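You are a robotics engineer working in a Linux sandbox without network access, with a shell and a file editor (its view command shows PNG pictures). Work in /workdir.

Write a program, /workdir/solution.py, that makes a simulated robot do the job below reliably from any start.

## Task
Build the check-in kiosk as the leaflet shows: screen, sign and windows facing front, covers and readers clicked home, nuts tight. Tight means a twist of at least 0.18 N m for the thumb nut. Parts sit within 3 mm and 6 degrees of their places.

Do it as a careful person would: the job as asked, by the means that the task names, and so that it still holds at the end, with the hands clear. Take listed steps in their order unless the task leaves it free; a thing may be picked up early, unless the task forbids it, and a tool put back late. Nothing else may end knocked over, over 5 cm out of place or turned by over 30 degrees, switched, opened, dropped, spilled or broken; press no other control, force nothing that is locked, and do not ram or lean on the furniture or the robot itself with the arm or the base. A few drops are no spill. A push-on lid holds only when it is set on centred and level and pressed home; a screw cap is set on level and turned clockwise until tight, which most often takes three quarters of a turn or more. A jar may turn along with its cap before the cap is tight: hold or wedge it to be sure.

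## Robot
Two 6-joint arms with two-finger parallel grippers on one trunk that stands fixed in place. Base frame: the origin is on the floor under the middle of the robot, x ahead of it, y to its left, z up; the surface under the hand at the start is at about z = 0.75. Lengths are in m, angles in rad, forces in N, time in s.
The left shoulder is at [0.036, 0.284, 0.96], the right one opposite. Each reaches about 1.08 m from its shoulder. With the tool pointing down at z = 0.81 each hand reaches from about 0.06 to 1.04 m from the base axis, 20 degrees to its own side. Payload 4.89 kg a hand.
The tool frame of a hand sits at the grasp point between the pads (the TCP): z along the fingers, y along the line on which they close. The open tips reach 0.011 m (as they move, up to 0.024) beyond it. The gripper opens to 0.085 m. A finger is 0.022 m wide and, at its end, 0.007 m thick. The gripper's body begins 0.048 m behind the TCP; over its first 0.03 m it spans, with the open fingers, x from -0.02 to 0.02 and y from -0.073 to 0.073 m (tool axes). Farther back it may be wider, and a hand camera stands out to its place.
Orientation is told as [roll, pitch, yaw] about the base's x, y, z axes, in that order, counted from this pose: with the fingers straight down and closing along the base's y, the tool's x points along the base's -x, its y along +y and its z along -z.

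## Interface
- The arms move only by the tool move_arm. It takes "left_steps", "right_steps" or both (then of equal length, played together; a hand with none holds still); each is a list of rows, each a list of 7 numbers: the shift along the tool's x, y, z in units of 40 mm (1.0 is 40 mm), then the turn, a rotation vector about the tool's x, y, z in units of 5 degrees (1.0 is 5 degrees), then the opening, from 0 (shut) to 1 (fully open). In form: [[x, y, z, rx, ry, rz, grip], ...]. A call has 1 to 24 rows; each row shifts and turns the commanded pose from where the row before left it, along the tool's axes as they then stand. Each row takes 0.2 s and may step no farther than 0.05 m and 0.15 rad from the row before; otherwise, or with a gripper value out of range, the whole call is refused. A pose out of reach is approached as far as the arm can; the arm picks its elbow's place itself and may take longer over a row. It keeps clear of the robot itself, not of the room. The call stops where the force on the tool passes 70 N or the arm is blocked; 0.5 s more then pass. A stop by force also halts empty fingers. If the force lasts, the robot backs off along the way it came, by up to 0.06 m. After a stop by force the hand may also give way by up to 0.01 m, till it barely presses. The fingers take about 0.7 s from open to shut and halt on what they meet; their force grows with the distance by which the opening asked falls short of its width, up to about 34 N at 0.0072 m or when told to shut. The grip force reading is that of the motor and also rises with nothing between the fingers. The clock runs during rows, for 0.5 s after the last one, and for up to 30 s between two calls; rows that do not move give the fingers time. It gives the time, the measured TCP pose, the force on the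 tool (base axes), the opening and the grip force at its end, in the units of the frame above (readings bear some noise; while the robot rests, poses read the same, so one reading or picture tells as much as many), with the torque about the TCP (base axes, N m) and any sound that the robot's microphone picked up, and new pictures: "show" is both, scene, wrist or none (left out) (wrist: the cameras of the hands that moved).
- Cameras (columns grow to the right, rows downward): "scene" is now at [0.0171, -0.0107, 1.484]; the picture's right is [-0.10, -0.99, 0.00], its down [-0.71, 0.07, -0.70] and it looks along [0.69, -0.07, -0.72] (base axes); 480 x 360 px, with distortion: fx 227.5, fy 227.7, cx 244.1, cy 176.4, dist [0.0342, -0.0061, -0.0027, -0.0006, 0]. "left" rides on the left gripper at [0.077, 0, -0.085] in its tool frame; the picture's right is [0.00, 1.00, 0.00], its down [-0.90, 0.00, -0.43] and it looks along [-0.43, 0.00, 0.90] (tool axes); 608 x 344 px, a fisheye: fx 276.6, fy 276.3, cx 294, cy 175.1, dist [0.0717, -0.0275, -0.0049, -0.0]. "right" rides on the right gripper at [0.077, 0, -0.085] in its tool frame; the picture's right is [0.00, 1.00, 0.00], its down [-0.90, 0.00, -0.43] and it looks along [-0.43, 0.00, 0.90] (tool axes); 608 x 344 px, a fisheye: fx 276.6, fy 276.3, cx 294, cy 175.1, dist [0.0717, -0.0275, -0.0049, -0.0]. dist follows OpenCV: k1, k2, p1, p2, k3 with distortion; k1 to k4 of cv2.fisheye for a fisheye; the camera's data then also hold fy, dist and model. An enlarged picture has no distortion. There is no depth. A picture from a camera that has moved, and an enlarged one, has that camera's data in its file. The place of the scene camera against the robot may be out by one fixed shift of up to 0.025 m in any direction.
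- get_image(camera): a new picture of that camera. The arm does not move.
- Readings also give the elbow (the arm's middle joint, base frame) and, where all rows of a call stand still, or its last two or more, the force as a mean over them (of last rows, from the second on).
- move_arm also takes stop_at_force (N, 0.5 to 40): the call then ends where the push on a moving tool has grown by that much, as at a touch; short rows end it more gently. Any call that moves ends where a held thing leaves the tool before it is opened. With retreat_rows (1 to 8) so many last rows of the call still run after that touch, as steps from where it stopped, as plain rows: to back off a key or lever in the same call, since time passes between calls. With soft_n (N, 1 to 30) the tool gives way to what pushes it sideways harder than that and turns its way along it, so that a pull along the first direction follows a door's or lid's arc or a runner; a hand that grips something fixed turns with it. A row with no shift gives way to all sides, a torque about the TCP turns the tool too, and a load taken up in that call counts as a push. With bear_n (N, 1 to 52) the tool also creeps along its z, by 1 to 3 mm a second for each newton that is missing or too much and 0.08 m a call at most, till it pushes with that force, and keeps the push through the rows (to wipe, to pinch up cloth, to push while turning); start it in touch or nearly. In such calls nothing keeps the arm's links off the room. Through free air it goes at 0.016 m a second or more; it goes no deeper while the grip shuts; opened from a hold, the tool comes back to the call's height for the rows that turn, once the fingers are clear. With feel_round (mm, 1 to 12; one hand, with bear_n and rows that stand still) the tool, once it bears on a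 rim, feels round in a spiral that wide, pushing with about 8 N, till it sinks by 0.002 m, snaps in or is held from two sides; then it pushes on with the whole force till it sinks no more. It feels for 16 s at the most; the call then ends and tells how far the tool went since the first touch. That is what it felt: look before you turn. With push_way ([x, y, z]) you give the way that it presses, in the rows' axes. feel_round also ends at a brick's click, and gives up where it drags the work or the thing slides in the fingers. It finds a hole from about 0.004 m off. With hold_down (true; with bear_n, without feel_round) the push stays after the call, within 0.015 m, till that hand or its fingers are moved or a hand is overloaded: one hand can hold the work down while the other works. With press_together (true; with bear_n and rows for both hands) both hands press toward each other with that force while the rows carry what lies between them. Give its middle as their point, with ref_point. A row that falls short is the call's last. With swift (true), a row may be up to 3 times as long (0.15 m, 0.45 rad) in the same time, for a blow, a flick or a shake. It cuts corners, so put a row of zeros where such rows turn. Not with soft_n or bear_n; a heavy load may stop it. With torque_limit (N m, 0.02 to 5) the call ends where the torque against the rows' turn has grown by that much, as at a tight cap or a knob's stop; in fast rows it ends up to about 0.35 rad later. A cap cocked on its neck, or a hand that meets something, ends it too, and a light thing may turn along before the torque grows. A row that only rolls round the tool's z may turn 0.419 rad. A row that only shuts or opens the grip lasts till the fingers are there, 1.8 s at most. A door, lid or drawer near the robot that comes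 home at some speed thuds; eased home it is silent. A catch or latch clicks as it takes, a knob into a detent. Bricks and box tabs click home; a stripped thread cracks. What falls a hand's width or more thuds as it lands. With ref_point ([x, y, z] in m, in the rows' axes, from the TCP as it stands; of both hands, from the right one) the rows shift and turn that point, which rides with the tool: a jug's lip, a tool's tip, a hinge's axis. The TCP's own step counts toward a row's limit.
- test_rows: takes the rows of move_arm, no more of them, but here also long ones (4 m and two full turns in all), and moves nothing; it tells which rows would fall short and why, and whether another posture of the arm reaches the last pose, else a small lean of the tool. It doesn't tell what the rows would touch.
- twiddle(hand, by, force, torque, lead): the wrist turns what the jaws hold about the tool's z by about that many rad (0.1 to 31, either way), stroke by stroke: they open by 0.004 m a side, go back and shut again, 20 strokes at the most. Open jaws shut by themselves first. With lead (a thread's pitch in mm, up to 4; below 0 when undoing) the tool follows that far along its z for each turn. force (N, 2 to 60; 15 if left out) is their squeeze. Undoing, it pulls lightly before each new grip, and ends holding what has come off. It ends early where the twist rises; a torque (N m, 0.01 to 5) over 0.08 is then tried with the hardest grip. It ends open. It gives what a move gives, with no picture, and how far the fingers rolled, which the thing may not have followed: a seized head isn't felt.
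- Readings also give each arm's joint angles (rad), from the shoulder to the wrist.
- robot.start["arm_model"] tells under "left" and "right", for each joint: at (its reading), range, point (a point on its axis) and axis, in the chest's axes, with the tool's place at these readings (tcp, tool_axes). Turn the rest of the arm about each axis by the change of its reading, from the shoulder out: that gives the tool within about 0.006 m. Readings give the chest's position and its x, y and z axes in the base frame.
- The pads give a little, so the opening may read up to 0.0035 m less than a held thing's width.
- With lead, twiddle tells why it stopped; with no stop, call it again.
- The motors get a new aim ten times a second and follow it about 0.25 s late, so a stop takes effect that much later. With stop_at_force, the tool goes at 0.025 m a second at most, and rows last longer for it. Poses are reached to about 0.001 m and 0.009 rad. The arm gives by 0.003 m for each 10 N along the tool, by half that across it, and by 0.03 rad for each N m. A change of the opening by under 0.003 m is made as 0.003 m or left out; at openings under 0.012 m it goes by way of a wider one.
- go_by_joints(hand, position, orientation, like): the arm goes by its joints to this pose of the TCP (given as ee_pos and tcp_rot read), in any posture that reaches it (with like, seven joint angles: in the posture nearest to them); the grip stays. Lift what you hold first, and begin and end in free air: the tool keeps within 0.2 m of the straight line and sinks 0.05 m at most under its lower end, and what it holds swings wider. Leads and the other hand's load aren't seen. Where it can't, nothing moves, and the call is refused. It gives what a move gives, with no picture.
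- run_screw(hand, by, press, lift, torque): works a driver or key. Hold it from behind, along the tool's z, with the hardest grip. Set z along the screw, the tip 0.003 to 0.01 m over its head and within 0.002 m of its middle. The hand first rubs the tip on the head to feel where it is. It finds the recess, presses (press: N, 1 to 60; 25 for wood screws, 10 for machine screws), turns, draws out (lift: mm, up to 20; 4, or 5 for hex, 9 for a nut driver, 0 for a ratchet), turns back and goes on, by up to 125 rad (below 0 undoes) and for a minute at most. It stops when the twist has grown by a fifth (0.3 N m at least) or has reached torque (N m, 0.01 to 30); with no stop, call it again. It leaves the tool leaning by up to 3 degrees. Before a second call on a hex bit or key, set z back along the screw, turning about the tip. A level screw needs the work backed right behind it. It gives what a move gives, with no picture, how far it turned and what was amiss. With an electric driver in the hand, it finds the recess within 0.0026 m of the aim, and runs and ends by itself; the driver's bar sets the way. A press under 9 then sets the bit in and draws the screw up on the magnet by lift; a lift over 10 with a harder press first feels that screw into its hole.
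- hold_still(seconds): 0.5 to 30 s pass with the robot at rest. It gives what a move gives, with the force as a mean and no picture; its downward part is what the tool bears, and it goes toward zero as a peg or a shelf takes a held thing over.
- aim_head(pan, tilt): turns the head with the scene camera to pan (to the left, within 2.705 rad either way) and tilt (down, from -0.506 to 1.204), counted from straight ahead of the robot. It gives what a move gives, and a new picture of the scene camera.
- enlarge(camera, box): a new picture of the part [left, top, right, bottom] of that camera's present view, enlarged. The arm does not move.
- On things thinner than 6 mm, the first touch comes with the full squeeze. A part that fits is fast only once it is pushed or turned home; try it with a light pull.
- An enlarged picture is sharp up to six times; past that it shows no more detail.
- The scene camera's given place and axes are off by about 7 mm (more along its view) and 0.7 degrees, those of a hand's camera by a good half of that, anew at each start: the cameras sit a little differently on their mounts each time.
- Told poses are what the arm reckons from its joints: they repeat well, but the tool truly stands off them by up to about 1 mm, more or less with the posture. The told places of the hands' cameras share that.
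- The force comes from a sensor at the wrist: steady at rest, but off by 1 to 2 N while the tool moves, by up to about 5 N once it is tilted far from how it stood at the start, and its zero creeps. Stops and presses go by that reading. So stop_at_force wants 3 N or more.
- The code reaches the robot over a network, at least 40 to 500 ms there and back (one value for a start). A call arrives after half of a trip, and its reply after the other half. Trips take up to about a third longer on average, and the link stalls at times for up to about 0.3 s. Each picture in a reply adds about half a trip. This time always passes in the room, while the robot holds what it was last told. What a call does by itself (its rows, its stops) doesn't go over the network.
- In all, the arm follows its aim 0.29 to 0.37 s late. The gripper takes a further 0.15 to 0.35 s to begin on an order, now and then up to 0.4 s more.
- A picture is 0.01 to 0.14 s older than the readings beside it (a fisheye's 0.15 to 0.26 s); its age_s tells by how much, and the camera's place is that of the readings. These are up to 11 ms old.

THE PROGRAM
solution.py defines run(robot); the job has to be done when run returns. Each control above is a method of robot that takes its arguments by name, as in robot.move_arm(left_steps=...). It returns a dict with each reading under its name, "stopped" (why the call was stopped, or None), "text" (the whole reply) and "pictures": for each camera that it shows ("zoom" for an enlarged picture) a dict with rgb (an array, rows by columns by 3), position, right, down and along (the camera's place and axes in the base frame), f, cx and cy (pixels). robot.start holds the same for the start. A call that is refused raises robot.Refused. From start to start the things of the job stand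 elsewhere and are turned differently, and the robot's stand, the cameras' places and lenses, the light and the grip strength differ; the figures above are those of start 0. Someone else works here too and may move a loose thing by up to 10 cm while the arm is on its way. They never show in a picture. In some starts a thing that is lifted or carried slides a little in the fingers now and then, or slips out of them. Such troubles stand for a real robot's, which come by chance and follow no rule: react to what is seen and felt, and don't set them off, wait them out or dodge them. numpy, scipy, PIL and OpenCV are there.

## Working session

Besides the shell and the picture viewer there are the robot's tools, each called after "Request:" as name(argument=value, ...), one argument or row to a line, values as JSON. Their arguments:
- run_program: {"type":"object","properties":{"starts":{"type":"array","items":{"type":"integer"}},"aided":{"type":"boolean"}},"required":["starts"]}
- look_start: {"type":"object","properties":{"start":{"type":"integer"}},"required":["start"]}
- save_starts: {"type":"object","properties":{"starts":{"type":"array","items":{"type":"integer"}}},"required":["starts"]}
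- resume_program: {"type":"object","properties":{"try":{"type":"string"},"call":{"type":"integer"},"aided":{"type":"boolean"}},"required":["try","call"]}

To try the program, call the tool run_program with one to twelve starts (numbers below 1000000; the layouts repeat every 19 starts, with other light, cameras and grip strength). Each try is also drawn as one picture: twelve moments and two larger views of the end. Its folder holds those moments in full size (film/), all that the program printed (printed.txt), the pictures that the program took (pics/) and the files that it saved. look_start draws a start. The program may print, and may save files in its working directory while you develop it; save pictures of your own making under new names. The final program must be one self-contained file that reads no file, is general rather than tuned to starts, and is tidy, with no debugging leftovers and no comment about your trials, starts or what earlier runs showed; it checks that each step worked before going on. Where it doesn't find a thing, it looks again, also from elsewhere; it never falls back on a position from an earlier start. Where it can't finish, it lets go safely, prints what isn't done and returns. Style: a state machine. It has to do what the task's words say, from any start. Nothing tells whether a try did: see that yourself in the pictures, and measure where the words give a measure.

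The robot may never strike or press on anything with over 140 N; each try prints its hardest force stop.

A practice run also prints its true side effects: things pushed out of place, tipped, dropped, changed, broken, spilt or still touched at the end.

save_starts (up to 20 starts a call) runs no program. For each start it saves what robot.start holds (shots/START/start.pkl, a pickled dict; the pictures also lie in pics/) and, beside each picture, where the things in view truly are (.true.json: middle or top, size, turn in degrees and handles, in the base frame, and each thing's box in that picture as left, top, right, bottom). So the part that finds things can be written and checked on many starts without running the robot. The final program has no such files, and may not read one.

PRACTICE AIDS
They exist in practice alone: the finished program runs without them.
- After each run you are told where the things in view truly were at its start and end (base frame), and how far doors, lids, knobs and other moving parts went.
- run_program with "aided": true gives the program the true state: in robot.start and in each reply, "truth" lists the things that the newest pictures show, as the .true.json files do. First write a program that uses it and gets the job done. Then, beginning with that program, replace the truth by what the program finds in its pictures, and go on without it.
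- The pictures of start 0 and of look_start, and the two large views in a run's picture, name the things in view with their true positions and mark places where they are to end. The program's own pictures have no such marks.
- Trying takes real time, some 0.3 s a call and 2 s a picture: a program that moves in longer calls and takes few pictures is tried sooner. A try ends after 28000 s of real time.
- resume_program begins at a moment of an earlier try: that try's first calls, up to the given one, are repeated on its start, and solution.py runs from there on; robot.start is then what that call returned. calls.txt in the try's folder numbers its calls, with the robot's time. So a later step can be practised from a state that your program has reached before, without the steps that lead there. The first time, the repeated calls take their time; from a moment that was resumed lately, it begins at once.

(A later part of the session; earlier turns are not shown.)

```bash
cd /workdir; cat src/d_arm.py src/e_bench.py src/f_plan.py
```

```text
# ---------------------------------------------------------------- the arms

FULL_OPEN = 0.085
UPPER_ARM, FOREARM, WRIST_SIDE, WRIST_LINK, HAND = 0.425, 0.392, 0.134, 0.1, 0.242
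ROLL_LIMIT = 2.98


def tip_reach(width):
    """How far the fingertips stand beyond the TCP at this opening."""
    return np.sqrt(0.0575 ** 2 - (width / 2 - 0.0055) ** 2) - 0.033


def finger_boxes(width):
    half, tip = width / 2, tip_reach(width)
    rows = [((0, half + 0.004, tip - 0.0055), (0.011, 0.004, 0.0055)),
            ((0, half + 0.0075, tip - 0.0245), (0.011, 0.0075, 0.0135)),
            ((0, half + 0.016, tip - 0.052), (0.019, 0.016, 0.014)),
            ((0, 0.033 + half / 8, -0.07), (0.02, 0.033 + half / 8, 0.026))]
    mids = np.array([m for m, _ in rows])
    return Boxes(np.r_[mids, mids * (1, -1, 1)], [h for _, h in rows] * 2)


def bar(start, end, radius, side):
    along = unit(end - start)
    side = unit(side - along * (side @ along))
    return Boxes((start + end) / 2, (radius, radius, norm(end - start) / 2),
                 np.c_[side, np.cross(along, side), along][None])


HAND_BOXES = (Boxes([(0, 0, -0.17), (-0.04, 0, -0.1)], [(0.04, 0.04, 0.08), (0.014, 0.02, 0.025)])
              + Boxes((0, 0, -0.015), (0.016, 0.016, 0.016)).at(CAMERA)
              + bar(np.array([0.03, 0, -0.12]), np.array([0.08, 0, -0.1]), 0.008, Y))


def hand_boxes(width):
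    return finger_boxes(width) + HAND_BOXES


class Arm:
    """One arm: its kinematics, its latest readings and its camera."""

    def __init__(self, robot, side):
        self.robot, self.side = robot, side
        self.mirror = np.array([1.0, 1.0 if side == "right" else -1.0, 1.0])
        first_joint = robot.start["arm_model"][side]["point"][0]
        self.shoulder = np.add(robot.start["chest position"], first_joint)
        self.lens = robot.start["pictures"][side]
        self.camera = Camera()
        self.parked = pose(np.array([0.36, -0.56, 1.12]) * self.mirror, FINGERS_DOWN)
        self.grip = 1.0
        self.heard = ""
        self.other = None
        self.read(robot.start)

    def read(self, reply):
        turn = Rotation.from_euler("xyz", reply[self.side + "_tcp_rot"]).as_matrix()
        self.tool = pose(reply[self.side + "_ee_pos"], turn @ FINGERS_DOWN)
        self.force = np.array(reply.get(self.side + "_mean force", reply[self.side + "_ft_force"]))
        self.width = reply[self.side + "_grip_width"]

    def joints(self, T):
        """The elbow-up posture for a tool pose, or None where there is none."""
        x, z = T[:3, 0] * self.mirror, T[:3, 2] * self.mirror
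        wrist = (T[:3, 3] - self.shoulder) * self.mirror - HAND * z
        out = np.hypot(wrist[0], wrist[1])
        if out < 0.25:
            return None
        pan = np.arctan2(wrist[1], wrist[0]) - np.arcsin(WRIST_SIDE / out)
        ahead, side = np.array([np.cos(pan), np.sin(pan), 0]), np.array([-np.sin(pan), np.cos(pan), 0])
        link = unit(np.cross(z, side))
        end = wrist - WRIST_LINK * link - WRIST_SIDE * side
        stretch = norm(end)
        if not 0.25 < stretch < UPPER_ARM + FOREARM - 0.006 or abs(z @ side) > 0.93:
            return None
        bend = np.arccos((UPPER_ARM ** 2 + stretch ** 2 - FOREARM ** 2) / (2 * UPPER_ARM * stretch))
        rise = np.arctan2(end[2], end @ ahead) + bend
        elbow = UPPER_ARM * (np.cos(rise) * ahead + np.sin(rise) * Z)
        roll = np.arctan2(-x @ np.cross(z, link), -x @ link) * self.mirror[1]
        points = np.array([elbow, end, wrist]) * self.mirror + self.shoulder
        return dict(roll=roll, stretch=stretch, points=points, side=side * self.mirror,
                    link=link * self.mirror)

    def reaches(self, T, slack=0.0):
        joints = self.joints(T)
        return joints is not None and abs(joints["roll"]) < ROLL_LIMIT + slack

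    def link_boxes(self, T):
        joints = self.joints(T)
        if joints is None:
            return Boxes()
        (elbow, end, wrist), side, link = joints["points"], joints["side"], joints["link"]
        return (bar(self.shoulder + 0.138 * side, elbow + 0.138 * side, 0.06, side)
                + bar(elbow - 0.06 * side, elbow + 0.2 * side, 0.06, Z)
                + bar(elbow, end, 0.048, side)
                + bar(end - 0.06 * side, end + 0.1 * side, 0.042, link)
                + bar(wrist - 0.16 * link, wrist, 0.042, side)
                + bar(wrist - 0.06 * T[:3, 2], wrist + 0.05 * T[:3, 2], 0.042, link))

    def body(self, T=None, width=None):
        T = self.tool if T is None else T
        return hand_boxes(self.width if width is None else width).at(T) + self.link_boxes(T)

    def line(self, A, B, step=0.045):
        """Poses from A to B, rolling the way round that the wrist's range allows."""
        lean = swing(A[:3, 2], B[:3, 2])
        twist = rotvec((rot(lean) @ A[:3, :3]).T @ B[:3, :3])[2]
        first, last = self.joints(A), self.joints(B)
        if first and last:
            twist += 2 * np.pi * np.round((last["roll"] - first["roll"] - twist) / (2 * np.pi))
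        way = B[:3, 3] - A[:3, 3]
        count = int(np.ceil(max(norm(way) / step, np.hypot(norm(lean), twist) / 0.135, 1)))
        return [pose(A[:3, 3] + way * s, rot(lean * s) @ A[:3, :3] @ rot(Z * twist * s))
                for s in np.arange(1, count + 1) / count]

    def call(self, name, **arguments):
        reply = getattr(self.robot, name)(**arguments)
        self.read(reply)
        self.other.read(reply)
        self.heard += reply.get("heard") or ""
        return reply

    def play(self, path, **options):
        """Runs through the poses, from where the tool now is; ends early at a stop."""
        rows = []
        for A, B in zip([self.tool] + path, path):
            step = inv(A) @ B
            row = [*step[:3, 3] / 0.04, *np.degrees(rotvec(step[:3, :3])) / 5, self.grip]
            rows.append([round(float(v), 5) for v in row])
        for start in range(0, len(rows), 24):
            reply = self.call("move_arm", **{self.side + "_steps": rows[start:start + 24]}, **options)
            if reply["stopped"]:
                break
        return reply

    def go(self, *poses, step=0.045, rest=2, **options):
        path = []
        for A, B in zip((self.tool,) + poses, poses):
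            path += [A] * bool(path) + self.line(A, B, step)
        return self.play(path + [path[-1]] * rest, **options)

    def open(self, width):
        """Sets the opening, unless it is so already."""
        grip = float(np.clip(width / FULL_OPEN, 0, 1))
        if grip != self.grip:
            self.grip = grip
            self.play([self.tool] * 3)

    def aim(self, target, distance, yaw, lean, above=0.15):
        """The tool pose whose camera sees the target along a ray leaning from straight down."""
        ray = CAMERA[:3, :3] @ (0, -np.sin(above), np.cos(above))
        axes = rot(Z * yaw) @ FINGERS_DOWN @ rot(Y * (np.arctan2(-ray[0], ray[2]) - lean))
        return pose(target - axes @ (ray * distance + CAMERA[:3, 3]), axes)

    def look(self, target, radius):
        """An enlarged picture of the ball round the target."""
        local = apply(inv(self.tool @ self.camera.mount), target)
        off = angle(local, Z)
        bent = off * (1 + sum(k * off ** (2 * i + 2) for i, k in enumerate(self.lens["dist"][:4])))
        middle = np.array([self.lens["cx"], self.lens["cy"]]) + self.lens["f"] * bent * unit(local[:2])
        size = np.array(self.lens["rgb"].shape[1::-1])
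        middle = np.clip(middle, 30, size - 30)
        half = np.minimum(max(self.lens["f"] * np.arctan(radius / norm(local)), 40),
                          np.minimum(middle, size - middle))
        box = [int(v) for v in (*(middle - half), *(middle + half))]
        picture = self.robot.enlarge(camera=self.side, box=box)["pictures"]["zoom"]
        fingers = finger_boxes(self.width).grown(0.002).at(self.tool)
        return View(picture, self.tool, self.camera, fingers + self.other.body())


# ---------------------------------------------------------------- what stands on the table

WORK_AREA = (0.3, -0.8), (1.12, 0.7)
GLIMPSED, SEEN = 0.33, 0.42


class Thing:
    def __init__(self, kind, T):
        self.kind, self.pose = kind, T

    @property
    def boxes(self):
        return self.kind.shape.solids.at(self.pose)

    @property
    def middle(self):
        return apply(self.pose, self.kind.shape.mid)


class Bench:
    """The base with what is fitted to it, the loose parts, and the fixtures round them."""

    def __init__(self):
        self.base = None
        self.fitted = []
        self.kiosk = BASE.shape
        self.loose = []
        self.boards = []
        self.mirages = []
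        self.fixtures = Boxes((0.9, 0, TABLE - 0.2), (0.7, 1.0, 0.2))

    def add_fitted(self, place):
        self.fitted.append(place)
        self.kiosk = Shape(BASE.shape.spacing).join(BASE.shape, np.eye(4))
        for fitted in self.fitted:
            self.kiosk.join(fitted.kind.shape, fitted.pose)
        self.kiosk.done()

    def obstacles(self, without=None):
        boxes = self.fixtures if self.base is None else self.fixtures + self.kiosk.solids.at(self.base)
        for thing in self.loose + self.boards:
            if thing is not without:
                boxes += thing.boxes
        return boxes

    def missing(self, kind):
        wanted = sum(place.kind is kind for place in LEAFLET_STEPS if place not in self.fitted)
        return wanted - sum(thing.kind is kind for thing in self.loose)

    def spot(self, kind, groups, relief, count=1, spare=2):
        """Up to so many new things of a kind, from the likeliest places that nothing known takes up."""
        known, found = self.obstacles(), []
        for poses in groups:
            free = (T for _, T in relief.search(kind, poses, 20) if kind.shape.solids.at(T).clearance(known) > -0.01)
            found += [examine(kind, T, relief.views, known) for T in itertools.islice(free, count + spare)]
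        things = []
        for score, T in sorted(found, key=lambda entry: -entry[0]):
            thing = Thing(kind, T)
            mistaken = any(other.kind is kind and norm(other.middle - thing.middle) < 8 * MM for other in self.mirages)
            if score > GLIMPSED and len(things) < count and not mistaken and thing.boxes.clearance(known) > -5 * MM:
                things.append(thing)
                known += thing.boxes
        return things

    def spot_parts(self, relief):
        """Adds the parts that are still wanted but not known."""
        for kind in LOOSE_KINDS:
            if self.missing(kind) > 0:
                any_side = kind in (PACK, BLOCK, HOLDER, ORANGE_READER, ROLL)
                self.loose += self.spot(kind, [kind.stances(any_side)], relief, self.missing(kind))

    def spot_leaflet(self, relief):
        stance = LEAFLET.resting(rot(X * np.radians(-30)), TABLE + 4 * MM)
        poses = [T for _, T in relief.search(LEAFLET, [stance], 8, range(-130, -50))]
        best = max(poses, key=lambda T: agreement(LEAFLET.shape, T, relief.views)[0])
        self.fixtures += LEAFLET.shape.solids.at(best).grown((0.03, 0.01, 0.01))

    def spot_boards(self, relief):
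        """Follows each board from a part that stands in one of its racks, or else looks for the board itself."""
        for kind, racked, at in BOARDS:
            poses = [pose((*thing.pose[:2, 3], TABLE), rot(Z * heading(thing.pose)) @ turn) @ pose(np.multiply(at, -MM))
                     for thing in self.loose if thing.kind is racked and abs(thing.pose[2, 2]) > 0.95 for turn in HALF_TURN]
            if not poses:
                poses = [T for _, T in relief.search(kind, [kind.resting(np.eye(3))], 16)
                         if all(gap(T, board.pose)[0] > kind.shape.size[0] for board in self.boards)]
            others = self.obstacles()
            poses = [fit(kind.shape, T, relief.views, (6, 4, 3, 2), others, ON_TOP) for T in poses]
            poses.sort(key=lambda T: -agreement(kind.shape, T, relief.views, others)[0])
            self.boards += [Thing(kind, T) for T in poses[:1]]


# ---------------------------------------------------------------- planning grasps and moves

STEEPEST = np.radians(62)
RISE = 0.045
MARGIN = 0.025
LOW_THINGS = TABLE + 0.075
WAYS_OUT = [0.008 * unit(way) for way in itertools.product((0, -1, 1), (0, -1, 1), (1, 0)) if any(way)]


def way_up(tool):
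    """The direction nearest to straight up in which a thing slides out from between the pads."""
    return unit(Z - tool[2, 1] * tool[:3, 1])


@functools.cache
def grasps(kind):
    """Tool poses in the part's own frame, with the width between the pads and how poor the hold is."""
    pad = np.mgrid[-10:11:2, 0:1, -36:0:2].reshape(3, -1).T * MM
    solids, seen, found = kind.shape.solids, set(), []
    for (height, axis, width), sign in itertools.product(kind.grips, (1, -1)):
        y, width = sign * axis, width * MM
        palm = hand_boxes(width + 6 * MM)
        for degrees in np.arange(0, 360, 7.5):
            z = rot(y * np.radians(degrees)) @ (Y if axis[2] else -Z)
            axes = np.c_[np.cross(y, z), y, z]
            twins = {tuple(np.round(S[:3, :3] @ axes, 2).ravel() + 0) + (height,) for S in kind.same}
            if twins & seen:
                continue
            seen |= twins
            for aside, bite in itertools.product((0, -5, 5, -10, 10, -16, 16), (13, 9, 5, 2, -1, -4)):
                tips = pose(height * MM * Z + axes @ (aside * MM, 0, bite * MM), axes)
                touching = solids.depth(apply(tips, pad + (width / 2 - 1.5 * MM) * Y)).max(1) > 0
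                tool = tips @ pose(-tip_reach(width) * Z)
                if touching.sum() >= 28 and palm.at(tool).clearance(solids, 0.01) > 2 * MM:
                    found.append((tool, width, 25 / touching.sum() + 0.03 * abs(aside)))
    return tuple(np.array(column) for column in zip(*found))


class Stop:
    """One end of a move: a pose of the part, and what it costs each hand to hold it there.

    The hand comes and goes along the way up; it needs that much rise, and opens by that much.
    """

    def __init__(self, kind, T, obstacles, rise=RISE, opening=0.012, steepest=STEEPEST):
        self.kind, self.pose, self.rise, self.opening = kind, T, rise, opening
        self.obstacles = obstacles
        tools, self.widths, _ = grasps(kind)
        self.tools = T @ kind.same[:, None] @ tools
        tilt = np.arccos(np.clip(-self.tools[..., 2, 2], -1, 1))
        level = np.abs(self.tools[..., 2, 1]) < 0.5
        self.tilt_cost = np.where((tilt <= steepest) & level, 0.8 * tilt + tilt ** 2, np.inf)
        self.least = self.tilt_cost.min(0)
        self.known = {}

    def hold(self, arm, n):
        """The cost of holding the part here with grasp n, and the tool's pose for it."""
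        if (arm, n) not in self.known:
            options = []
            for s in np.flatnonzero(np.isfinite(self.tilt_cost[:, n])):
                tool = self.tools[s, n]
                ends = [arm.joints(T) for T in (tool, shifted(tool, way_up(tool) * self.rise))]
                if all(joints and abs(joints["roll"]) < ROLL_LIMIT for joints in ends):
                    strain = 8 * max(max(joints["stretch"] for joints in ends) - 0.77, 0)
                    options.append((self.tilt_cost[s, n] + strain + 0.02 * ends[0]["roll"] ** 2, s))
            best = (np.inf, None)
            for cost, s in sorted(options):
                if cost < best[0]:
                    cost += self._crowding(arm, self.tools[s, n], self.widths[n])
                    best = min(best, (cost, self.tools[s, n]), key=lambda entry: entry[0])
            self.known[arm, n] = best
        return self.known[arm, n]

    def _crowding(self, arm, tool, width):
        hand = hand_boxes(width + self.opening)
        tips = np.arange(len(hand)) < 8
        room = 0.01
        for height in np.arange(0, self.rise, 0.012):
            boxes = hand.at(shifted(tool, way_up(tool) * height))
            room = min(room, boxes[~tips].clearance(self.obstacles, 0.01),
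                       boxes[tips].clearance(self.obstacles, 0.01) + 3 * MM)
            if room < 4 * MM:
                return np.inf
        if arm.link_boxes(tool).clearance(self.obstacles + arm.other.body(arm.other.parked)) < 0.01:
            return np.inf
        return 0.8 * (1 - room / 0.01) ** 2 / 0.36


class Move:
    """One hand's carrying of a part from one stop to another."""

    def __init__(self, cost, arm, n, start, end):
        self.cost, self.arm, self.start, self.end = cost, arm, start, end
        self.width = start.widths[n]
        self.pick, self.put = start.hold(arm, n)[1], end.hold(arm, n)[1]


def best_move(start, end, arms, patience=1500):
    poorness = grasps(start.kind)[2]
    bounds = poorness + start.least + end.least
    best = None
    for n in np.argsort(bounds)[:patience]:
        for arm, reluctance in zip(arms, (0, 0.25)):
            limit = best.cost - 0.02 if best else np.inf
            if bounds[n] >= limit:
                return best
            if bounds[n] + reluctance >= limit:
                continue
            cost = poorness[n] + reluctance + end.hold(arm, n)[0]
            if cost + start.least[n] < limit and cost + start.hold(arm, n)[0] < limit:
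                best = Move(cost + start.hold(arm, n)[0], arm, n, start, end)
    return best


def free_spots(bench, thing):
    """Places on the boards with room round them, the roomiest and nearest first."""
    others = bench.obstacles(thing)
    standing = others[others.corners()[:, 2].reshape(-1, 8).max(1) > TABLE + BOARD + 4 * MM]
    grid = np.mgrid[-75:76:15, -105:106:15, 20:21].reshape(3, -1).T * MM
    spots = []
    for board in bench.boards:
        points = apply(board.pose, grid)
        room = np.minimum(-standing.depth(points).max(1), 0.11)
        merit = room - 0.05 * norm(points - thing.middle, axis=1)
        for _ in range(2):
            k = merit.argmax()
            spots.append((merit[k], (*points[k, :2], 0)))
            merit[norm(points - points[k], axis=1) < 0.06] = -1
    return [spot for _, spot in sorted(spots, reverse=True)]


def plan_move(bench, thing, place, arms):
    """The next move toward its place: straight there, or to where it can be gripped anew."""
    kind, others = thing.kind, bench.obstacles(thing)
    goal = Stop(kind, bench.base @ place.pose, others, place.depth + 0.025, 0.007,
                0.02 if kind is NUT else STEEPEST)
    half_in = norm((thing.middle - apply(goal.pose, kind.shape.mid))[:2]) < 0.01
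    start = Stop(kind, thing.pose, others, max(RISE, goal.rise * half_in), 0.007 if half_in else 0.012)
    direct = best_move(start, goal, arms)
    if direct:
        return direct, True
    rests = [R for R in kind.rests() if kind.steady(R)]
    for spot in free_spots(bench, thing):
        poses = [shifted(turned(Z, yaw) @ kind.resting(R, TABLE + BOARD), spot)
                 for R in rests for yaw in range(0, 360, 45)]
        stops = [Stop(kind, T, others) for T in poses if kind.shape.solids.at(shifted(T, 0.01 * Z)).clearance(others) > 0.008]
        firsts = [move for stop in stops if (move := best_move(start, stop, arms, 150))]
        lasts = {stop: move for stop in stops if (move := best_move(stop, goal, arms, 150))}
        routes = [(move.cost + lasts[move.end].cost, move) for move in firsts if move.end in lasts]
        if not routes:
            routes = [(move.cost + between.cost + last.cost, move) for move in firsts for last in lasts.values()
                      if (between := best_move(move.end, last.start, arms, 30))]
        if routes:
            return min(routes, key=lambda route: route[0])[1], False
    return None, False


def plan_path(arm, goal, obstacles, load):
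    """Corners of a free way from where the hand is to the goal: out of the crowd, across, and in."""
    hand = hand_boxes(arm.width) + load
    obstacles += arm.other.body()

    def room(T):
        return (hand.at(T) + arm.link_boxes(T)).clearance(obstacles) if arm.reaches(T, 0.05) else -1

    def way_out(T):
        corners, last = [T], None
        for _ in range(25):
            if room(T) > MARGIN and hand.at(T).corners()[:, 2].min() > LOW_THINGS:
                break
            way = max(WAYS_OUT, key=lambda way: room(shifted(T, way)) + 0.25 * way[2])
            T = shifted(T, way)
            corners, last = corners[:len(corners) - (way is last)] + [T], way
        return corners

    def raised(T, height, inward):
        T = shifted(T, Z * (height - T[2, 3]))
        toward = unit((arm.shoulder - T[:3, 3]) * (1, 1, 0))
        for pull in np.arange(inward, 0.25, 0.01):
            if arm.reaches(shifted(T, toward * pull)):
                break
        return shifted(T, toward * pull)

    out, back = way_out(arm.tool), way_out(goal)[::-1]
    start, end = out[-1], back[0]
    heights = np.arange(max(start[2, 3], end[2, 3]), 1.24, 0.025)
    routes = [[]] + [[raised(start, height, 0), raised(end, height, 0)] for height in heights]
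    routes += [[raised(start, height, 0), raised(start, height, inward), raised(end, height, inward),
                raised(end, height, 0)] for inward in (0.06, 0.14) for height in heights]
    for margin, route in itertools.product((0.8 * MARGIN, 0.3 * MARGIN), routes):
        legs = (arm.line(A, B, 0.015) for A, B in zip([start] + route, route + [end]))
        if all(room(T) > margin for leg in legs for T in leg):
            return out[1:] + route + back
    return None


def viewpoints(arm, target, sides, obstacles):
    """Free tool poses whose camera sees the target from these sides, in their order."""
    hand, now = hand_boxes(FULL_OPEN), arm.joints(arm.tool)
    ray = CAMERA[:3, :3] @ (0, -np.sin(0.2), np.cos(0.2))
    obstacles += arm.other.body()
    for side, distance in itertools.product(sides, (0.23, 0.3, 0.37)):
        eye, options = target + side * distance, []
        for yaw in np.radians(np.arange(0, 360, 30)):
            axes = rot(Z * yaw) @ FINGERS_DOWN
            axes = rot(swing(axes @ ray, -side)) @ axes
            T = pose(eye - axes @ CAMERA[:3, 3], axes)
            if arm.reaches(T, -0.1):
                roll = arm.joints(T)["roll"] - (now["roll"] if now else 0)
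                options.append((angle(axes[:, 2], -Z) + 0.15 * abs(roll), T))
        for cost, T in sorted(options, key=lambda option: option[0]):
            if cost < 1.3 and (hand.at(T) + arm.link_boxes(T)).clearance(obstacles, 0.04) > 0.03:
                yield T
                break


def open_sides(arm, target, radius, side, obstacles):
    """Directions from the target that nothing screens: that side first, then ever nearer to overhead."""
    easiest = unit(unit((arm.shoulder - target) * (1, 1, 0)) * 0.4 + Z)
    screens = obstacles[obstacles.depth(target[None])[0] < -radius / 4]
    sides = (unit(unit(side) * (1 - blend) + easiest * blend) for blend in (0, 0.25, 0.5, 0.75))
    return [side for side in sides if not screens.hide(target[None], target + 0.25 * side).any()] + [easiest]


def telling_sides(shape, T, tool, screens):
    """Directions from a held part, those first from which a second camera tells best how it has slid."""
    middle, (x, y, z) = apply(T, shape.mid), tool[:3, :3].T

    def knowledge(eye):
        points, along, _ = shape.outline(apply(inv(T), eye))
        points, along = apply(T, points), along @ T[:3, :3].T
        way = unit(np.cross(along, points - eye))
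        J = np.c_[way @ x, way @ z, np.cross(points - middle, way) @ y * 2 / norm(shape.size)]
        J = J[~screens.hide(points, eye).any(1)]
        return J.T @ J

    own = knowledge(apply(tool, CAMERA[:3, 3]))
    sides = [unit(rot(Z * k * np.pi / 8) @ X + rise * Z) for k in range(16) for rise in (0.45, 0.8, 1.3)]
    return sorted(sides, key=lambda side: -np.linalg.eigvalsh(0.3 * own + knowledge(middle + 0.27 * side))[0])
```

```bash
cd /workdir; cat src/g_task.py; cat dev/dbg.py
```

```text
# ---------------------------------------------------------------- the state machine

SURVEY_HEIGHT = 1.07
SURVEY_COLUMNS = {"right": (-0.64, -0.47, -0.3, -0.13), "left": (0.55, 0.38, 0.21, 0.04)}
SEARCH_RADII = (0.24, 0.36, 2.0, 2.0)
VISITS = 16
NUT_TORQUE = 0.28
HOPS = sorted((1.2 * np.array([0.87 * i, j + i % 2 / 2]) for i in range(-2, 3) for j in range(-2, 3 - i % 2)), key=norm)


class State(enum.Enum):
    SURVEY = enum.auto()
    CALIBRATE = enum.auto()
    NEXT = enum.auto()
    SEARCH = enum.auto()
    LOOK = enum.auto()
    PLAN = enum.auto()
    APPROACH = enum.auto()
    GRASP = enum.auto()
    CARRY = enum.auto()
    LAY_DOWN = enum.auto()
    FIND_BASE = enum.auto()
    ALIGN = enum.auto()
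    ENTER = enum.auto()
    THREAD = enum.auto()
    PRESS = enum.auto()
    BACK_OUT = enum.auto()
    TIGHTEN = enum.auto()
    RELEASE = enum.auto()
    CHECK = enum.auto()
    FINISH = enum.auto()
    GIVE_UP = enum.auto()
    DONE = enum.auto()


class Job:
    """Each state is the method of the same name: it does its work and gives the next state."""

    def __init__(self, robot):
        right, left = self.arms = Arm(robot, "right"), Arm(robot, "left")
        right.other, left.other = left, right
        self.bench = Bench()
        self.views = []
        self.place = self.thing = self.move = self.arm = self.held = self.lost_at = self.free = None
        self.final = self.home = False
        self.misses = self.misfits = 0
        self.visits = collections.Counter()

    def step(self, state):
        self.visits[state] += 1
        if self.visits[state] > (3 if state is State.SURVEY else VISITS):
            return State.GIVE_UP
        if self.held is not None and not self.holding():
            self.thing.pose, self.held = self.arm.tool @ self.held, None
            return State.GIVE_UP if state is State.GIVE_UP else State.SEARCH
        return getattr(self, state.name.lower())()

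    # ---- moving and looking

    def holding(self):
        return self.arm.width > self.move.width - min(5 * MM, self.move.width / 2)

    def load(self, arm):
        """The solids of what this hand holds, in its tool's frame."""
        return self.thing.kind.shape.solids.at(self.held) if arm is self.arm and self.held is not None else Boxes()

    def obstacles(self, arm):
        """What this hand has to keep clear of."""
        if self.held is None:
            return self.bench.obstacles()
        return self.bench.obstacles(self.thing) + self.load(arm.other).at(arm.other.tool)

    def travel(self, arm, goal):
        """Takes the hand, with what it holds, to the goal by a free way."""
        load = self.load(arm)
        corners = plan_path(arm, goal, self.obstacles(arm), load)
        return corners is not None and not arm.go(*corners, step=0.03 if len(load) else 0.045)["stopped"]

    def parked(self, arm):
        return gap(arm.tool, arm.parked)[0] < 0.01

    def park(self, arm):
        return self.parked(arm) or self.travel(arm, arm.parked)

    def take_up(self, arm, target, sides, obstacles):
        """Takes the camera to the first of these sides of the target that it can get to."""
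        for T in itertools.islice(viewpoints(arm, target, sides, obstacles), 8):
            if self.travel(arm, T):
                arm.open(FULL_OPEN)
                return True
        return False

    def watch(self, arm, target, radius, side):
        """A view of the target from about that side, in a list that is empty where there is no way to it."""
        obstacles = self.obstacles(arm)
        arrived = self.take_up(arm, target, open_sides(arm, target, radius, side, obstacles), obstacles)
        return [arm.look(target, radius)] if arrived else []

    def sweep(self, arms, middle=Z, radius=np.inf):
        """Views of the table from above, all over or round one spot."""
        views = []
        for arm in arms:
            spots = [(x, y) for i, y in enumerate(SURVEY_COLUMNS[arm.side])
                     for x in (0.52, 0.65, 0.78, 0.9)[::(-1) ** i]]
            for spot in spots:
                if norm(spot - middle[:2] - (0.04, 0)) < radius:
                    T = pose((*spot, SURVEY_HEIGHT), FINGERS_DOWN)
                    while not arm.reaches(T):
                        T = shifted(T, 0.01 * unit((arm.shoulder - T[:3, 3]) * (1, 1, 0)))
                    if self.park(arm.other) and self.travel(arm, T):
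                        arm.open(FULL_OPEN)
                        views.append(arm.look(apply(arm.tool, (0.03, 0, 0.3)), 0.23))
        return views

    # ---- finding things

    def survey(self):
        for arm in self.arms:
            arm.go(shifted(arm.tool, Z * (SURVEY_HEIGHT + 0.03 - arm.tool[2, 3])))
        self.views = self.sweep(self.arms)
        return State.CALIBRATE

    def calibrate(self):
        bench, found = self.bench, []
        for arm in self.arms[::-1]:
            own = [view for view in self.views if view.camera is arm.camera]
            relief = Relief(own, (0.4, -0.35), (1.0, 0.3))
            base = relief.search(BASE, [BASE.resting(np.eye(3))], 1)[0][1]
            self.park(arm.other)
            views = []
            for yaw, lean, distance in ((0, 0.25, 0.38), (0, 0.7, 0.36), (1.4, 0.65, 0.38), (1.6, 0.1, 0.31),
                                        (-1.6, 0.1, 0.36), (-1.4, 0.65, 0.36), (2.5 * arm.mirror[1], 0.3, 0.32)):
                nearer = unit((arm.shoulder - base[:3, 3]) * (1, 1, 0)) * 0.02
                poses = (arm.aim(base[:3, 3] + k * nearer, distance, yaw, lean, 0.25) for k in range(8))
                T = next(filter(arm.reaches, poses), None)
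                if T is not None and not arm.go(T, rest=3)["stopped"]:
                    views.append(arm.look(base[:3, 3], 0.16))
            arm.go(shifted(arm.tool, Z * max(SURVEY_HEIGHT - arm.tool[2, 3], 0.01)))
            bench.base = calibrate(arm.camera, views, base)
            found.append(agreement(BASE.shape, bench.base, views)[0])
        if min(found) < 0.55:
            for arm in self.arms:
                arm.camera = Camera()
            bench.base = None
            return State.SURVEY
        relief = Relief(self.views, *WORK_AREA)
        bench.spot_leaflet(relief)
        bench.spot_parts(relief)
        bench.spot_boards(relief)
        return State.NEXT

    def next(self):
        self.visits.clear()
        self.bench.mirages.clear()
        self.place = next((place for place in LEAFLET_STEPS if place not in self.bench.fitted), None)
        if self.place is None:
            return State.FINISH
        self.move = self.lost_at = None
        self.home, self.misses = False, 0
        goal = apply(self.bench.base, self.place.pose[:3, 3])
        things = [thing for thing in self.bench.loose if thing.kind is self.place.kind]
        return self.choose(min(things, key=lambda thing: norm(thing.middle - goal), default=None))

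    def choose(self, thing):
        self.thing = thing
        if thing is None:
            return State.SEARCH
        self.arm = min(self.arms, key=lambda arm: norm(arm.shoulder - thing.middle))
        return State.LOOK

    def search(self):
        bench, kind = self.bench, self.place.kind
        if self.thing is not None:
            bench.loose.remove(self.thing)
            self.lost_at = self.thing.middle if self.misses == 0 else self.lost_at
        if self.misses == len(SEARCH_RADII):
            return State.GIVE_UP
        middle, radius = (Z, 2.0) if self.lost_at is None else (self.lost_at, SEARCH_RADII[self.misses])
        self.misses += 1
        views = self.sweep(sorted(self.arms, key=self.parked), middle, radius)
        low, high = (np.clip(middle[:2] + way * radius, *WORK_AREA) for way in (-1, 1))
        found = bench.spot(kind, kind.falls(), Relief(views, low, high, bench.obstacles()), spare=3)
        bench.loose += found
        return self.choose(found[0] if found else None)

    def look(self):
        arm, thing, kind = self.arm, self.thing, self.thing.kind
        self.park(arm.other)
        others = self.bench.obstacles(thing)
        radius = norm(kind.shape.size) / 2 + 0.025
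        toward = unit((arm.shoulder - thing.middle) * (1, 1, 0))
        views = []
        for turn in (-1.2, 1.2):
            views += self.watch(arm, thing.middle, radius, rot(Z * turn) @ toward + 1.4 * Z)
        T = settle(kind, thing.pose, views, others)
        if likelihood(kind, T, views, others) < SEEN:
            self.bench.mirages += [thing] * (self.misses > 0)
            return State.SEARCH
        tried = [-Z]
        for guess in T @ np.array(kind.alike) if kind.face else ():
            normal = guess[:3, :3] @ kind.face[1]
            if max(np.dot(tried, normal)) < 0.7 and print_contrast(kind, guess, views, others) is None:
                if facing(kind, T, views, others)[1]:
                    break
                tried.append(normal)
                views += self.watch(arm, thing.middle, radius, normal + 0.8 * Z)
        thing.pose = settle(kind, facing(kind, T, views, others)[0], views, others)
        self.views, self.misses = views, 0
        return self.accept() if self.home and self.in_place() else State.PLAN

    def find_base(self):
        bench = self.bench
        arm = self.arm.other
        views = [view for turn in (-1, 0, 1) for view in self.watch(
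            arm, bench.base[:3, 3], 0.3, rot(Z * turn) @ unit((arm.shoulder - bench.base[:3, 3]) * (1, 1, 0)) + 1.4 * Z)]
        T = hunt(bench.kiosk, around(bench.base, bench.base[:3, 3], (X, Y, Z), (112, 112, 30), (4, 4, 2)), views, 2)
        T = fit(bench.kiosk, T, views, (5, 4, 3, 2, 1.5, 1), weight=ON_TOP)
        if agreement(bench.kiosk, T, views)[0] > agreement(bench.kiosk, bench.base, views)[0]:
            bench.base = T
        self.park(arm)
        return State.CARRY

    # ---- picking up and carrying

    def plan(self):
        self.move, self.final = plan_move(self.bench, self.thing, self.place, (self.arm, self.arm.other))
        if self.move is None:
            return State.LOOK if self.visits[State.PLAN] < 3 else State.GIVE_UP
        if self.move.arm is not self.arm:
            self.arm = self.move.arm
            return State.LOOK
        return State.APPROACH

    def above_pick(self):
        return shifted(self.move.pick, way_up(self.move.pick) * self.move.start.rise)

    def approach(self):
        arm, thing, move = self.arm, self.thing, self.move
        shape, others = thing.kind.shape, self.bench.obstacles(thing)
        if not self.travel(arm, self.above_pick()):
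            return State.LOOK
        arm.open(move.width + move.start.opening)
        views = [arm.look(thing.middle, norm(shape.size) / 2 + 0.015)]
        T = settle(thing.kind, thing.pose, self.views + views, others)
        if agreement(shape, T, views, others)[0] < 0.3:
            return State.LOOK
        move.pick = T @ inv(thing.pose) @ move.pick
        thing.pose = T
        return State.GRASP

    def grasp(self):
        arm, thing, move = self.arm, self.thing, self.move
        above = self.above_pick()
        arm.go(above, rest=0)
        if arm.go(move.pick, step=0.005, stop_at_force=6)["stopped"]:
            arm.go(shifted(arm.tool, way_up(arm.tool) * 2 * MM))
        if gap(arm.tool, move.pick)[0] < 5 * MM:
            arm.open(0)
            if abs(arm.width - move.width + 1.5 * MM) < 3.5 * MM:
                self.held, self.misfits, self.home = inv(arm.tool) @ thing.pose, 0, False
                self.free, arm.heard = arm.force, ""
                if self.started():
                    return State.TIGHTEN if thing.kind is NUT else State.PRESS
                stuck = arm.go(above, step=0.008, stop_at_force=12)["stopped"]
                if not self.holding() or (not stuck and arm.width < move.width + 1.2 * MM):
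                    return State.CARRY
                arm.go(move.pick, step=0.004, stop_at_force=4)
                self.held = None
            arm.open(move.width + move.start.opening)
        arm.go(above, step=0.01)
        return State.LOOK

    def started(self):
        """Whether the part stands in the mouth of its place already, the right way round."""
        off, turn = gap(self.arm.tool, self.target(self.height()))
        return self.final and self.height() < self.place.depth and off < 4 * MM and turn < 0.15

    def target(self, height):
        """The tool pose that holds the part so high above where the move ends."""
        goal = self.bench.base @ self.place.pose if self.final else self.move.end.pose
        kind = self.thing.kind
        if kind.round:
            planned = self.move.put @ self.held
            upright = Z if planned[:3, 2] @ goal[:3, 2] > 0 else -Z
            axes = rot(swing(planned[:3, 2], goal[:3, :3] @ upright)) @ planned[:3, :3]
            T = pose(apply(goal, kind.shape.mid) - axes @ kind.shape.mid, axes) @ inv(self.held)
        else:
            T = min(goal @ kind.same @ inv(self.held), key=lambda T: gap(T, self.move.put)[1])
        return shifted(T, Z * height)

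    def carry(self):
        if not (self.park(self.arm.other) and self.travel(self.arm, self.target(self.move.end.rise))):
            return State.CARRY
        return State.ALIGN if self.final else State.LAY_DOWN

    def follow(self, views):
        """Updates how the part sits between the pads."""
        tool = self.arm.tool
        self.held = inv(tool) @ slide(self.thing.kind.shape, tool @ self.held, tool, views,
                                      self.bench.obstacles(self.thing))

    def lay_down(self):
        arm, shape = self.arm, self.thing.kind.shape
        self.follow([arm.look(apply(arm.tool @ self.held, shape.mid), norm(shape.size) / 2 + 0.015)])
        arm.go(self.target(0.008), step=0.005, stop_at_force=4)
        if self.holding():
            arm.go(self.target(-0.006), step=0.0008, stop_at_force=3)
        if not self.holding():
            return State.LAY_DOWN
        self.let_go()
        return State.LOOK

    def let_go(self):
        arm, move = self.arm, self.move
        self.thing.pose, self.held = arm.tool @ self.held, None
        arm.open(max(move.width + move.end.opening, 0.014))
        arm.go(shifted(arm.tool, way_up(arm.tool) * min(move.end.rise, 0.06)), step=0.008)

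    # ---- fitting

    def height(self):
        """How far above its seat the part is."""
        return self.arm.tool[2, 3] - self.target(0)[2, 3]

    def down(self):
        return [float(v) for v in -self.arm.tool[2, :3]]

    def second_view(self, target, screens):
        """The other hand's view, set right by the kiosk in it, in a list that is empty where that hand is away."""
        bench, helper = self.bench, self.arm.other
        if self.parked(helper):
            return []
        view = helper.look(target, norm(self.thing.kind.shape.size) / 2 + 0.05)
        poses = around(bench.base, target, view.pose[:3, :3].T, (6, 6, 0.5), (0.5, 0.5, 0.25))
        seen = fit(bench.kiosk, hunt(bench.kiosk, poses, [view], 0.4, screens), [view], (1.5, 1.5, 1, 1), screens,
< truncated lines 338-386 >
...     place = self.place
        entry = shifted(self.bench.base @ place.pose, place.depth * Z)
        axes = rot(swing(X, np.array([2 * place.ends[0], y[1] - y[0], z[1] - z[0]])))
        return entry @ pose(np.array([x, np.mean(y), np.mean(z)]) * MM, axes) @ inv(entry) @ self.target(place.depth)

    def dips(self, above, *below):
        """Whether the part sinks to these poses without meeting anything; if not, it is raised again."""
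        arm = self.arm
        arm.go(above, step=0.003, rest=3)
        free = arm.force
        for T in below:
            if arm.go(T, step=0.001, rest=3)["stopped"] or arm.force[2] - free[2] > 1.8:
                arm.go(above, step=0.002, rest=0)
                return False
        return True

    def thread(self):
        """Feels one end of a long part into its post, and then the other."""
        back, depths = self.place.ends[1], (3, -2.5, -5)
        for x, y in HOPS:
            if not self.holding() or self.dips(*(self.poised(x + back, (y, y), (z, z + 8)) for z in depths)):
                for dx, dy in HOPS:
                    poses = [self.poised(x + dx - back, (y, y + dy), (-5, z)) for z in depths]
                    if not self.holding() or self.dips(*poses):
                        self.arm.go(self.poised(x + dx / 2, (y, y + dy), (-7, -7)), step=0.001, rest=3)
                        return State.PRESS
                break
        return State.BACK_OUT

    def press(self):
        arm, place, snags = self.arm, self.place, 0
        while self.height() > 4 * MM and snags < 2 and self.holding():
            way = 0.2 * MM * (arm.force - self.free) * (1, 1, 0) - Z * min(self.height() - 2 * MM, 0.028)
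            snags += bool(arm.go(shifted(arm.tool, way), step=0.004, rest=3, stop_at_force=8)["stopped"])
        for push in (place.push, place.push + 14):
            if not self.holding() or self.height() > 0.035:
                break
            arm.play([arm.tool] * 8, bear_n=push, push_way=self.down())
            self.home = "snap" in arm.heard if place.clicks else self.height() < 2.5 * MM
            if self.home:
                return State.RELEASE
        return State.BACK_OUT

    def back_out(self):
        """Draws a part that does not go in up again, to try anew or to grip it anew."""
        arm, move = self.arm, self.move
        arm.go(shifted(arm.tool, Z * 3 * MM), step=0.002)
        free = shifted(arm.tool, Z * max(move.end.rise - self.height(), 0))
        if arm.go(free, step=0.005, stop_at_force=12)["stopped"] and self.holding():
            arm.play([arm.tool] * 8, bear_n=self.place.push, push_way=self.down())
            self.home = self.place.kind is not NUT
            return State.RELEASE
        self.misfits += 1
        if self.misfits < 3:
            return State.ALIGN
        move.end, move.put, self.final = move.start, move.pick, False
        return State.CARRY

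    def tighten(self):
        arm, move = self.arm, self.move
        height = self.height()
        self.thing.pose, self.held = arm.tool @ self.held, inv(move.put) @ move.end.pose
        far, turn = gap(arm.tool, self.target(height))
        if far > 1.2 * MM or turn > 0.025:
            arm.open(move.width + 0.01)
            arm.go(self.target(height), step=0.002)
            arm.open(0)
        for _ in range(5):
            reason = arm.call("twiddle", hand=arm.side, by=31, force=20, torque=NUT_TORQUE, lead=1)["stopped"]
            if reason:
                break
        self.home = "torque" in (reason or "")
        self.let_go()
        return State.CHECK

    def release(self):
        self.let_go()
        return State.CHECK

    def in_place(self):
        kind, goal = self.place.kind, self.bench.base @ self.place.pose
        T = self.thing.pose
        turn = (min(angle(T[:3, 2], (goal @ S)[:3, 2]) for S in kind.same) if kind.round
                else min(gap(T, goal @ S)[1] for S in kind.same))
        return norm(self.thing.middle - apply(goal, kind.shape.mid)) < 2.5 * MM and turn < np.radians(4.5)

    def check(self):
        arm, bench, place, thing = self.arm, self.bench, self.place, self.thing
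        shape = place.kind.shape
        views = [arm.look(thing.middle, max(norm(shape.size) / 2 + 0.03, 0.07))]
        bench.base = fit(bench.kiosk, bench.base, views, (2, 1.5, 1, 1), thing.boxes,
                         belief((1, 1, 0.3, 0.05, 0.05, 0.3)))
        views += self.second_view(thing.middle, thing.boxes)
        self.park(arm.other)
        goal, others = bench.base @ place.pose, bench.obstacles(thing)
        poses = around(goal, goal[:3, 3], (Z, goal[:3, 0], Y), (25, 12, 0), (1, 1, 1))
        guesses = (0.08, goal), (0, hunt(shape, poses, views, 0.5, others))
        fits = [(bonus, fit(shape, T, views, (2, 1.5, 1, 1), others, belief((1, 1, 3, 1, 1, 2))))
                for bonus, T in guesses]
        thing.pose = max(fits, key=lambda entry: entry[0] + agreement(shape, entry[1], views, others)[0])[1]
        seen = agreement(shape, thing.pose, views, others)[0] > SEEN
        return self.accept() if self.home and seen and self.in_place() else State.LOOK

    def accept(self):
        self.bench.loose.remove(self.thing)
        self.bench.add_fitted(self.place)
        return State.NEXT

    def finish(self):
        for arm in self.arms:
            self.park(arm)
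        return State.DONE

    def give_up(self):
        if self.held is not None:
            self.move.end, self.move.put, self.final = self.move.start, self.move.pick, False
            self.carry()
            self.lay_down()
        print("Not done:", ", ".join(place.kind.name for place in LEAFLET_STEPS if place not in self.bench.fitted))
        return State.FINISH


def run(robot):
    job, state = Job(robot), State.SURVEY
    while state is not State.DONE:
        state = job.step(state)


# ---- development harness
import pickle, os, time, io, sys, traceback
np.set_printoptions(precision=3, suppress=True, linewidth=220)
G = globals()
def log(*a):
    print(*a, file=open('log.txt', 'a'))
def _ids():
    ids = {id(v): ('g', k) for k, v in G.items() if isinstance(v, (Kind,)) or (isinstance(v, type) and v.__module__ == __name__)}
    ids.update({id(p): ('p', i) for i, p in enumerate(LEAFLET_STEPS)})
    ids.update({id(b[0]): ('b', i) for i, b in enumerate(BOARDS)})
    ids.update({id(s): ('s', s.name) for s in State})
    return ids
def dump(obj, f):
    ids = _ids()
    class P(pickle.Pickler):
        def persistent_id(self, o):
            if isinstance(o, Proxy): return ('r', 0)
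            if isinstance(o, View): return ('v', o.file, o.camera.side)
            return ids.get(id(o))
    P(open(f, 'wb')).dump(obj)
def load(f, robot=None):
    pend = []
    class U(pickle.Unpickler):
        def persistent_load(self, k):
            if k[0] == 'v':
                v = loadview(k[1]); pend.append((v, k[2])); return v
            return {'g': lambda: G[k[1]], 'p': lambda: LEAFLET_STEPS[k[1]], 'b': lambda: BOARDS[k[1]][0], 's': lambda: State.__members__.get(k[1], State.DONE), 'r': lambda: robot}[k[0]]()
    job, state = U(open(f, 'rb')).load()
    for v, side in pend: v.camera = [a for a in job.arms if a.side == side][0].camera
    return job, state
def loadview(f):
    d = pickle.load(open(f, 'rb')); c = Camera(); c.mount, c.plate, c.side = d['mount'], d['plate'], d['side']
    d['rgb'] = cv2.imdecode(d['png'], 1)
    v = View(d, d['tool'], c, Boxes(*d['fingers'])); v.file = f; v.truth = d.get('truth'); return v
class Proxy:
    def __init__(s, robot, n=0): s.r, s.n, s.start, s.truth, s.t, s.state = robot, n, robot.start, None, 0, None; s.Refused = robot.Refused
    def __getattr__(s, name):
        def f(**k):
            r = getattr(s.r, name)(**k); s.n += 1; s.truth = r.get('truth') or s.truth; s.t = r.get('t', s.t)
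            open('texts.txt', 'a').write('#%d %s %s\n%s\n' % (s.n, name, {a: (b if 'steps' not in a else len(b)) for a, b in k.items()}, r['text']))
            if name != 'enlarge':
                side = k.get('hand') or ('left' if 'left_steps' in k else 'right')
                if s.state in VERBOSE or r['stopped'] or r.get('heard'):
                    h = job_.height() * 1e3 if job_.held is not None and job_.move is not None and s.state not in ('GRASP','CARRY') else np.nan
                    log('    #%d %s %s h=%.1f F=%s M=%s w=%.1f %s %s' % (s.n, name[:4], ','.join('%s=%s' % (a, b) for a, b in k.items() if a in ('stop_at_force', 'bear_n', 'feel_round', 'soft_n', 'by')),
                          h + (r[side + '_ee_pos'][2] - [a for a in job_.arms if a.side == side][0].tool[2, 3]) * 1e3, np.round(r.get(side + '_mean force', r[side + '_ft_force']), 1), np.round(r[side + '_moment'], 2), r[side + '_grip_width'] * 1e3, str(r['stopped'] or '').replace('stopped in row ', '').replace('the force on the tool changed by as much as was asked; the commanded pose now lies on the row', 'TOUCH')[:60], r.get('heard') or ''))
            return r
        return f
_look = Arm.look
def look_(self, *a, **k):
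    v = _look(self, *a, **k); os.makedirs('vw', exist_ok=True); v.file = os.path.abspath('vw/%d.pkl' % self.robot.n); self.camera.side = self.side
    pickle.dump(dict(png=cv2.imencode('.png', v.rgb)[1], f=v.f, cx=v.centre[0] + .5, cy=v.centre[1] + .5, tool=v.tool, mount=self.camera.mount, plate=self.camera.plate, side=self.side,
                     fingers=(v.fingers.mid, v.fingers.half, v.fingers.axes), truth=self.robot.truth), open(v.file, 'wb'))
    audit(self, v)
    return v
TRUE = {'power pack': 'power pack', 'ballast block': 'ballast block', 'post': 'frame post', 'sill': 'tablet sill', 'tablet': 'check-in tablet', 'rail': 'frame rail', 'sign': 'header sign', 'orange reader': 'ticket scanner', 'blue reader': 'card reader'}
seen_at = {}; events = []
def audit(arm, v, held=False):
    truth = arm.robot.truth or []; job = job_
    if held:
        T = v.tool @ job.held; m = apply(T, job.thing.kind.shape.mid); ts = [t for t in truth if t['name'] == TRUE.get(job.thing.kind.name, job.thing.kind.name)]
        if ts:
            t = min(ts, key=lambda t: norm(m - t['centre'])); e = (t['centre'] - m) @ v.tool[:3, :3] * 1e3; tilt = np.degrees(np.arccos(np.clip(T[2, 2], -1, 1)))
            if norm(e) > 2.5 or abs(tilt - t['tilt']) % 176 > 3.6:
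                events.append('%d OFF %s %s tilt %d/%d' % (arm.robot.n, job.thing.kind.name, e.round(1), tilt, t['tilt'])); log('    ' + events[-1])
    for t in truth:
        name = t['name']
        if job.thing is not None and name == TRUE.get(job.thing.kind.name, job.thing.kind.name) and (arm.robot.state not in ('LOOK', 'APPROACH') or job.visits[State.GRASP]): seen_at.setdefault(name, []).append(t['centre']); continue
        if name in seen_at and min(norm(np.subtract(t['centre'], c)) for c in seen_at[name]) > .004 and len(seen_at[name]) > (name in ('ballast block', 'frame post', 'thumb nut') or 'board' in name):
            events.append('%d MOVED %s %s from %s' % (arm.robot.n, name, t['centre'], seen_at[name][-1])); log('    ' + events[-1])
        if t['centre'] not in seen_at.setdefault(name, []): seen_at[name].append(t['centre'])
Arm.look = look_
def d6(A, B):
    return '%s %s' % (np.round((B[:3, 3] - A[:3, 3]) * 1e3, 1), np.round(np.degrees(rotvec(B[:3, :3] @ A[:3, :3].T)), 1))
_follow = Job.follow
def follow_(self, views):
    was = self.held; _follow(self, views); sh = self.thing.kind.shape; o = self.bench.obstacles(self.thing); M = pose(sh.mid); tool = self.arm.tool
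    log('    follow', ' '.join('%.2f>%.2f/%d' % (agreement(sh, tool @ was, [v], o)[0], *agreement(sh, tool @ self.held, [v], o)) for v in views), d6(was @ M, self.held @ M),
        'kiosk', ' '.join('%.2f/%d' % agreement(self.bench.kiosk, self.bench.base, [v], self.load(self.arm).at(tool)) for v in views))
    audit(self.arm, views[0], True)
Job.follow = follow_
_in_place = Job.in_place
def in_place_(self):
    r = _in_place(self); M = pose(self.thing.kind.shape.mid); goal = self.bench.base @ self.place.pose
    log('    in_place', r, d6(min(goal @ self.thing.kind.same, key=lambda T: gap(T, self.thing.pose)[1]) @ M, self.thing.pose @ M)); return r
Job.in_place = in_place_
def run(robot):
    try: run_(robot)
    except Exception: print('CRASH', ''.join(traceback.format_exc().splitlines(True)[-7:])[-700:])
def run_(robot):
    global job_
    os.makedirs('st', exist_ok=True)
    if RESUME:
        proxy = Proxy(robot, RESUME[1]); job, state = load('/workdir/runs/%s/st/%d.pkl' % RESUME[:2], proxy)
        if len(RESUME) > 2: state = State[RESUME[2]]
    else:
        proxy = Proxy(robot); job, state = Job(proxy), State.SURVEY
    for o, k, v in ((job, 'lost_at', None), (job, 'home', False), (job, 'free', job.arms[0].force), (job, 'misses', 0), (job, 'misfits', 0), (job.bench, 'mirages', []), (job.arms[0], 'heard', ''), (job.arms[1], 'heard', '')): o.__dict__.setdefault(k, v)
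    job_ = job; t0 = time.time(); c0 = time.process_time(); trail = []
    while state is not State.DONE:
        if not os.path.exists('st/%d.pkl' % proxy.n): dump((job, state), 'st/%d.pkl' % proxy.n)
        if state is State.NEXT and len(job.bench.fitted) >= UNTIL: break
        proxy.state = state.name; n = proxy.n; held, base = job.held, job.bench.base; thing = job.thing; was = thing.pose if thing else None
        new = job.step(state); note = ''
        if state is State.NEXT and job.place: note = '==== %s t=%d real=%d cpu=%d' % (job.place.kind.name, proxy.t, time.time() - t0, time.process_time() - c0)
        if state is State.PLAN and job.move: note = '%s cost %.1f w %d tilt %d %d final %s' % (job.move.arm.side, job.move.cost, job.move.width * 1e3, *[np.degrees(angle(T[:3, 2], -Z)) for T in (job.move.pick, job.move.put)], job.final)
        if state in (State.LOOK, State.APPROACH) and thing and new is not State.SEARCH: note = d6(shifted(was, was[:3, :3] @ thing.kind.shape.mid), shifted(thing.pose, thing.pose[:3, :3] @ thing.kind.shape.mid))
        if state is State.SEARCH and job.thing: note = 'found %s up %s' % (job.thing.middle.round(3), job.thing.pose[2, :3])
        if base is not None and job.bench.base is not None and base is not job.bench.base: note += ' base ' + d6(base, job.bench.base)
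        log('%d %s %s' % (n, state.name, note)); trail.append(state.name[:2] if state is not State.NEXT else '\n%d %s' % (n, job.place.kind.name if job.place else ''))
        state = new
    usual = ('LO PL AP GR CA AL EN PR RE CH ', 'LO PL AP GR CA AL EN TI CH ', 'LO PL AP GR CA AL TH PR RE CH ', ' ', 'LO PL AP GR CA LA LO PL AP GR CA AL EN PR RE CH ')
    print([x for x in ' '.join(trail).split('\n') if ' '.join(w for w in x.split(' ') if w.isupper() or not w).replace('LO PL LO', 'LO') not in usual and not x.endswith(' FI')][1:])
    print(events[:12])
    print('END t=%d real=%d cpu=%d' % (proxy.t, time.time() - t0, time.process_time() - c0))
RESUME = None; UNTIL = 99; VERBOSE = ('ENTER', 'PRESS', 'TIGHTEN', 'THREAD')
```

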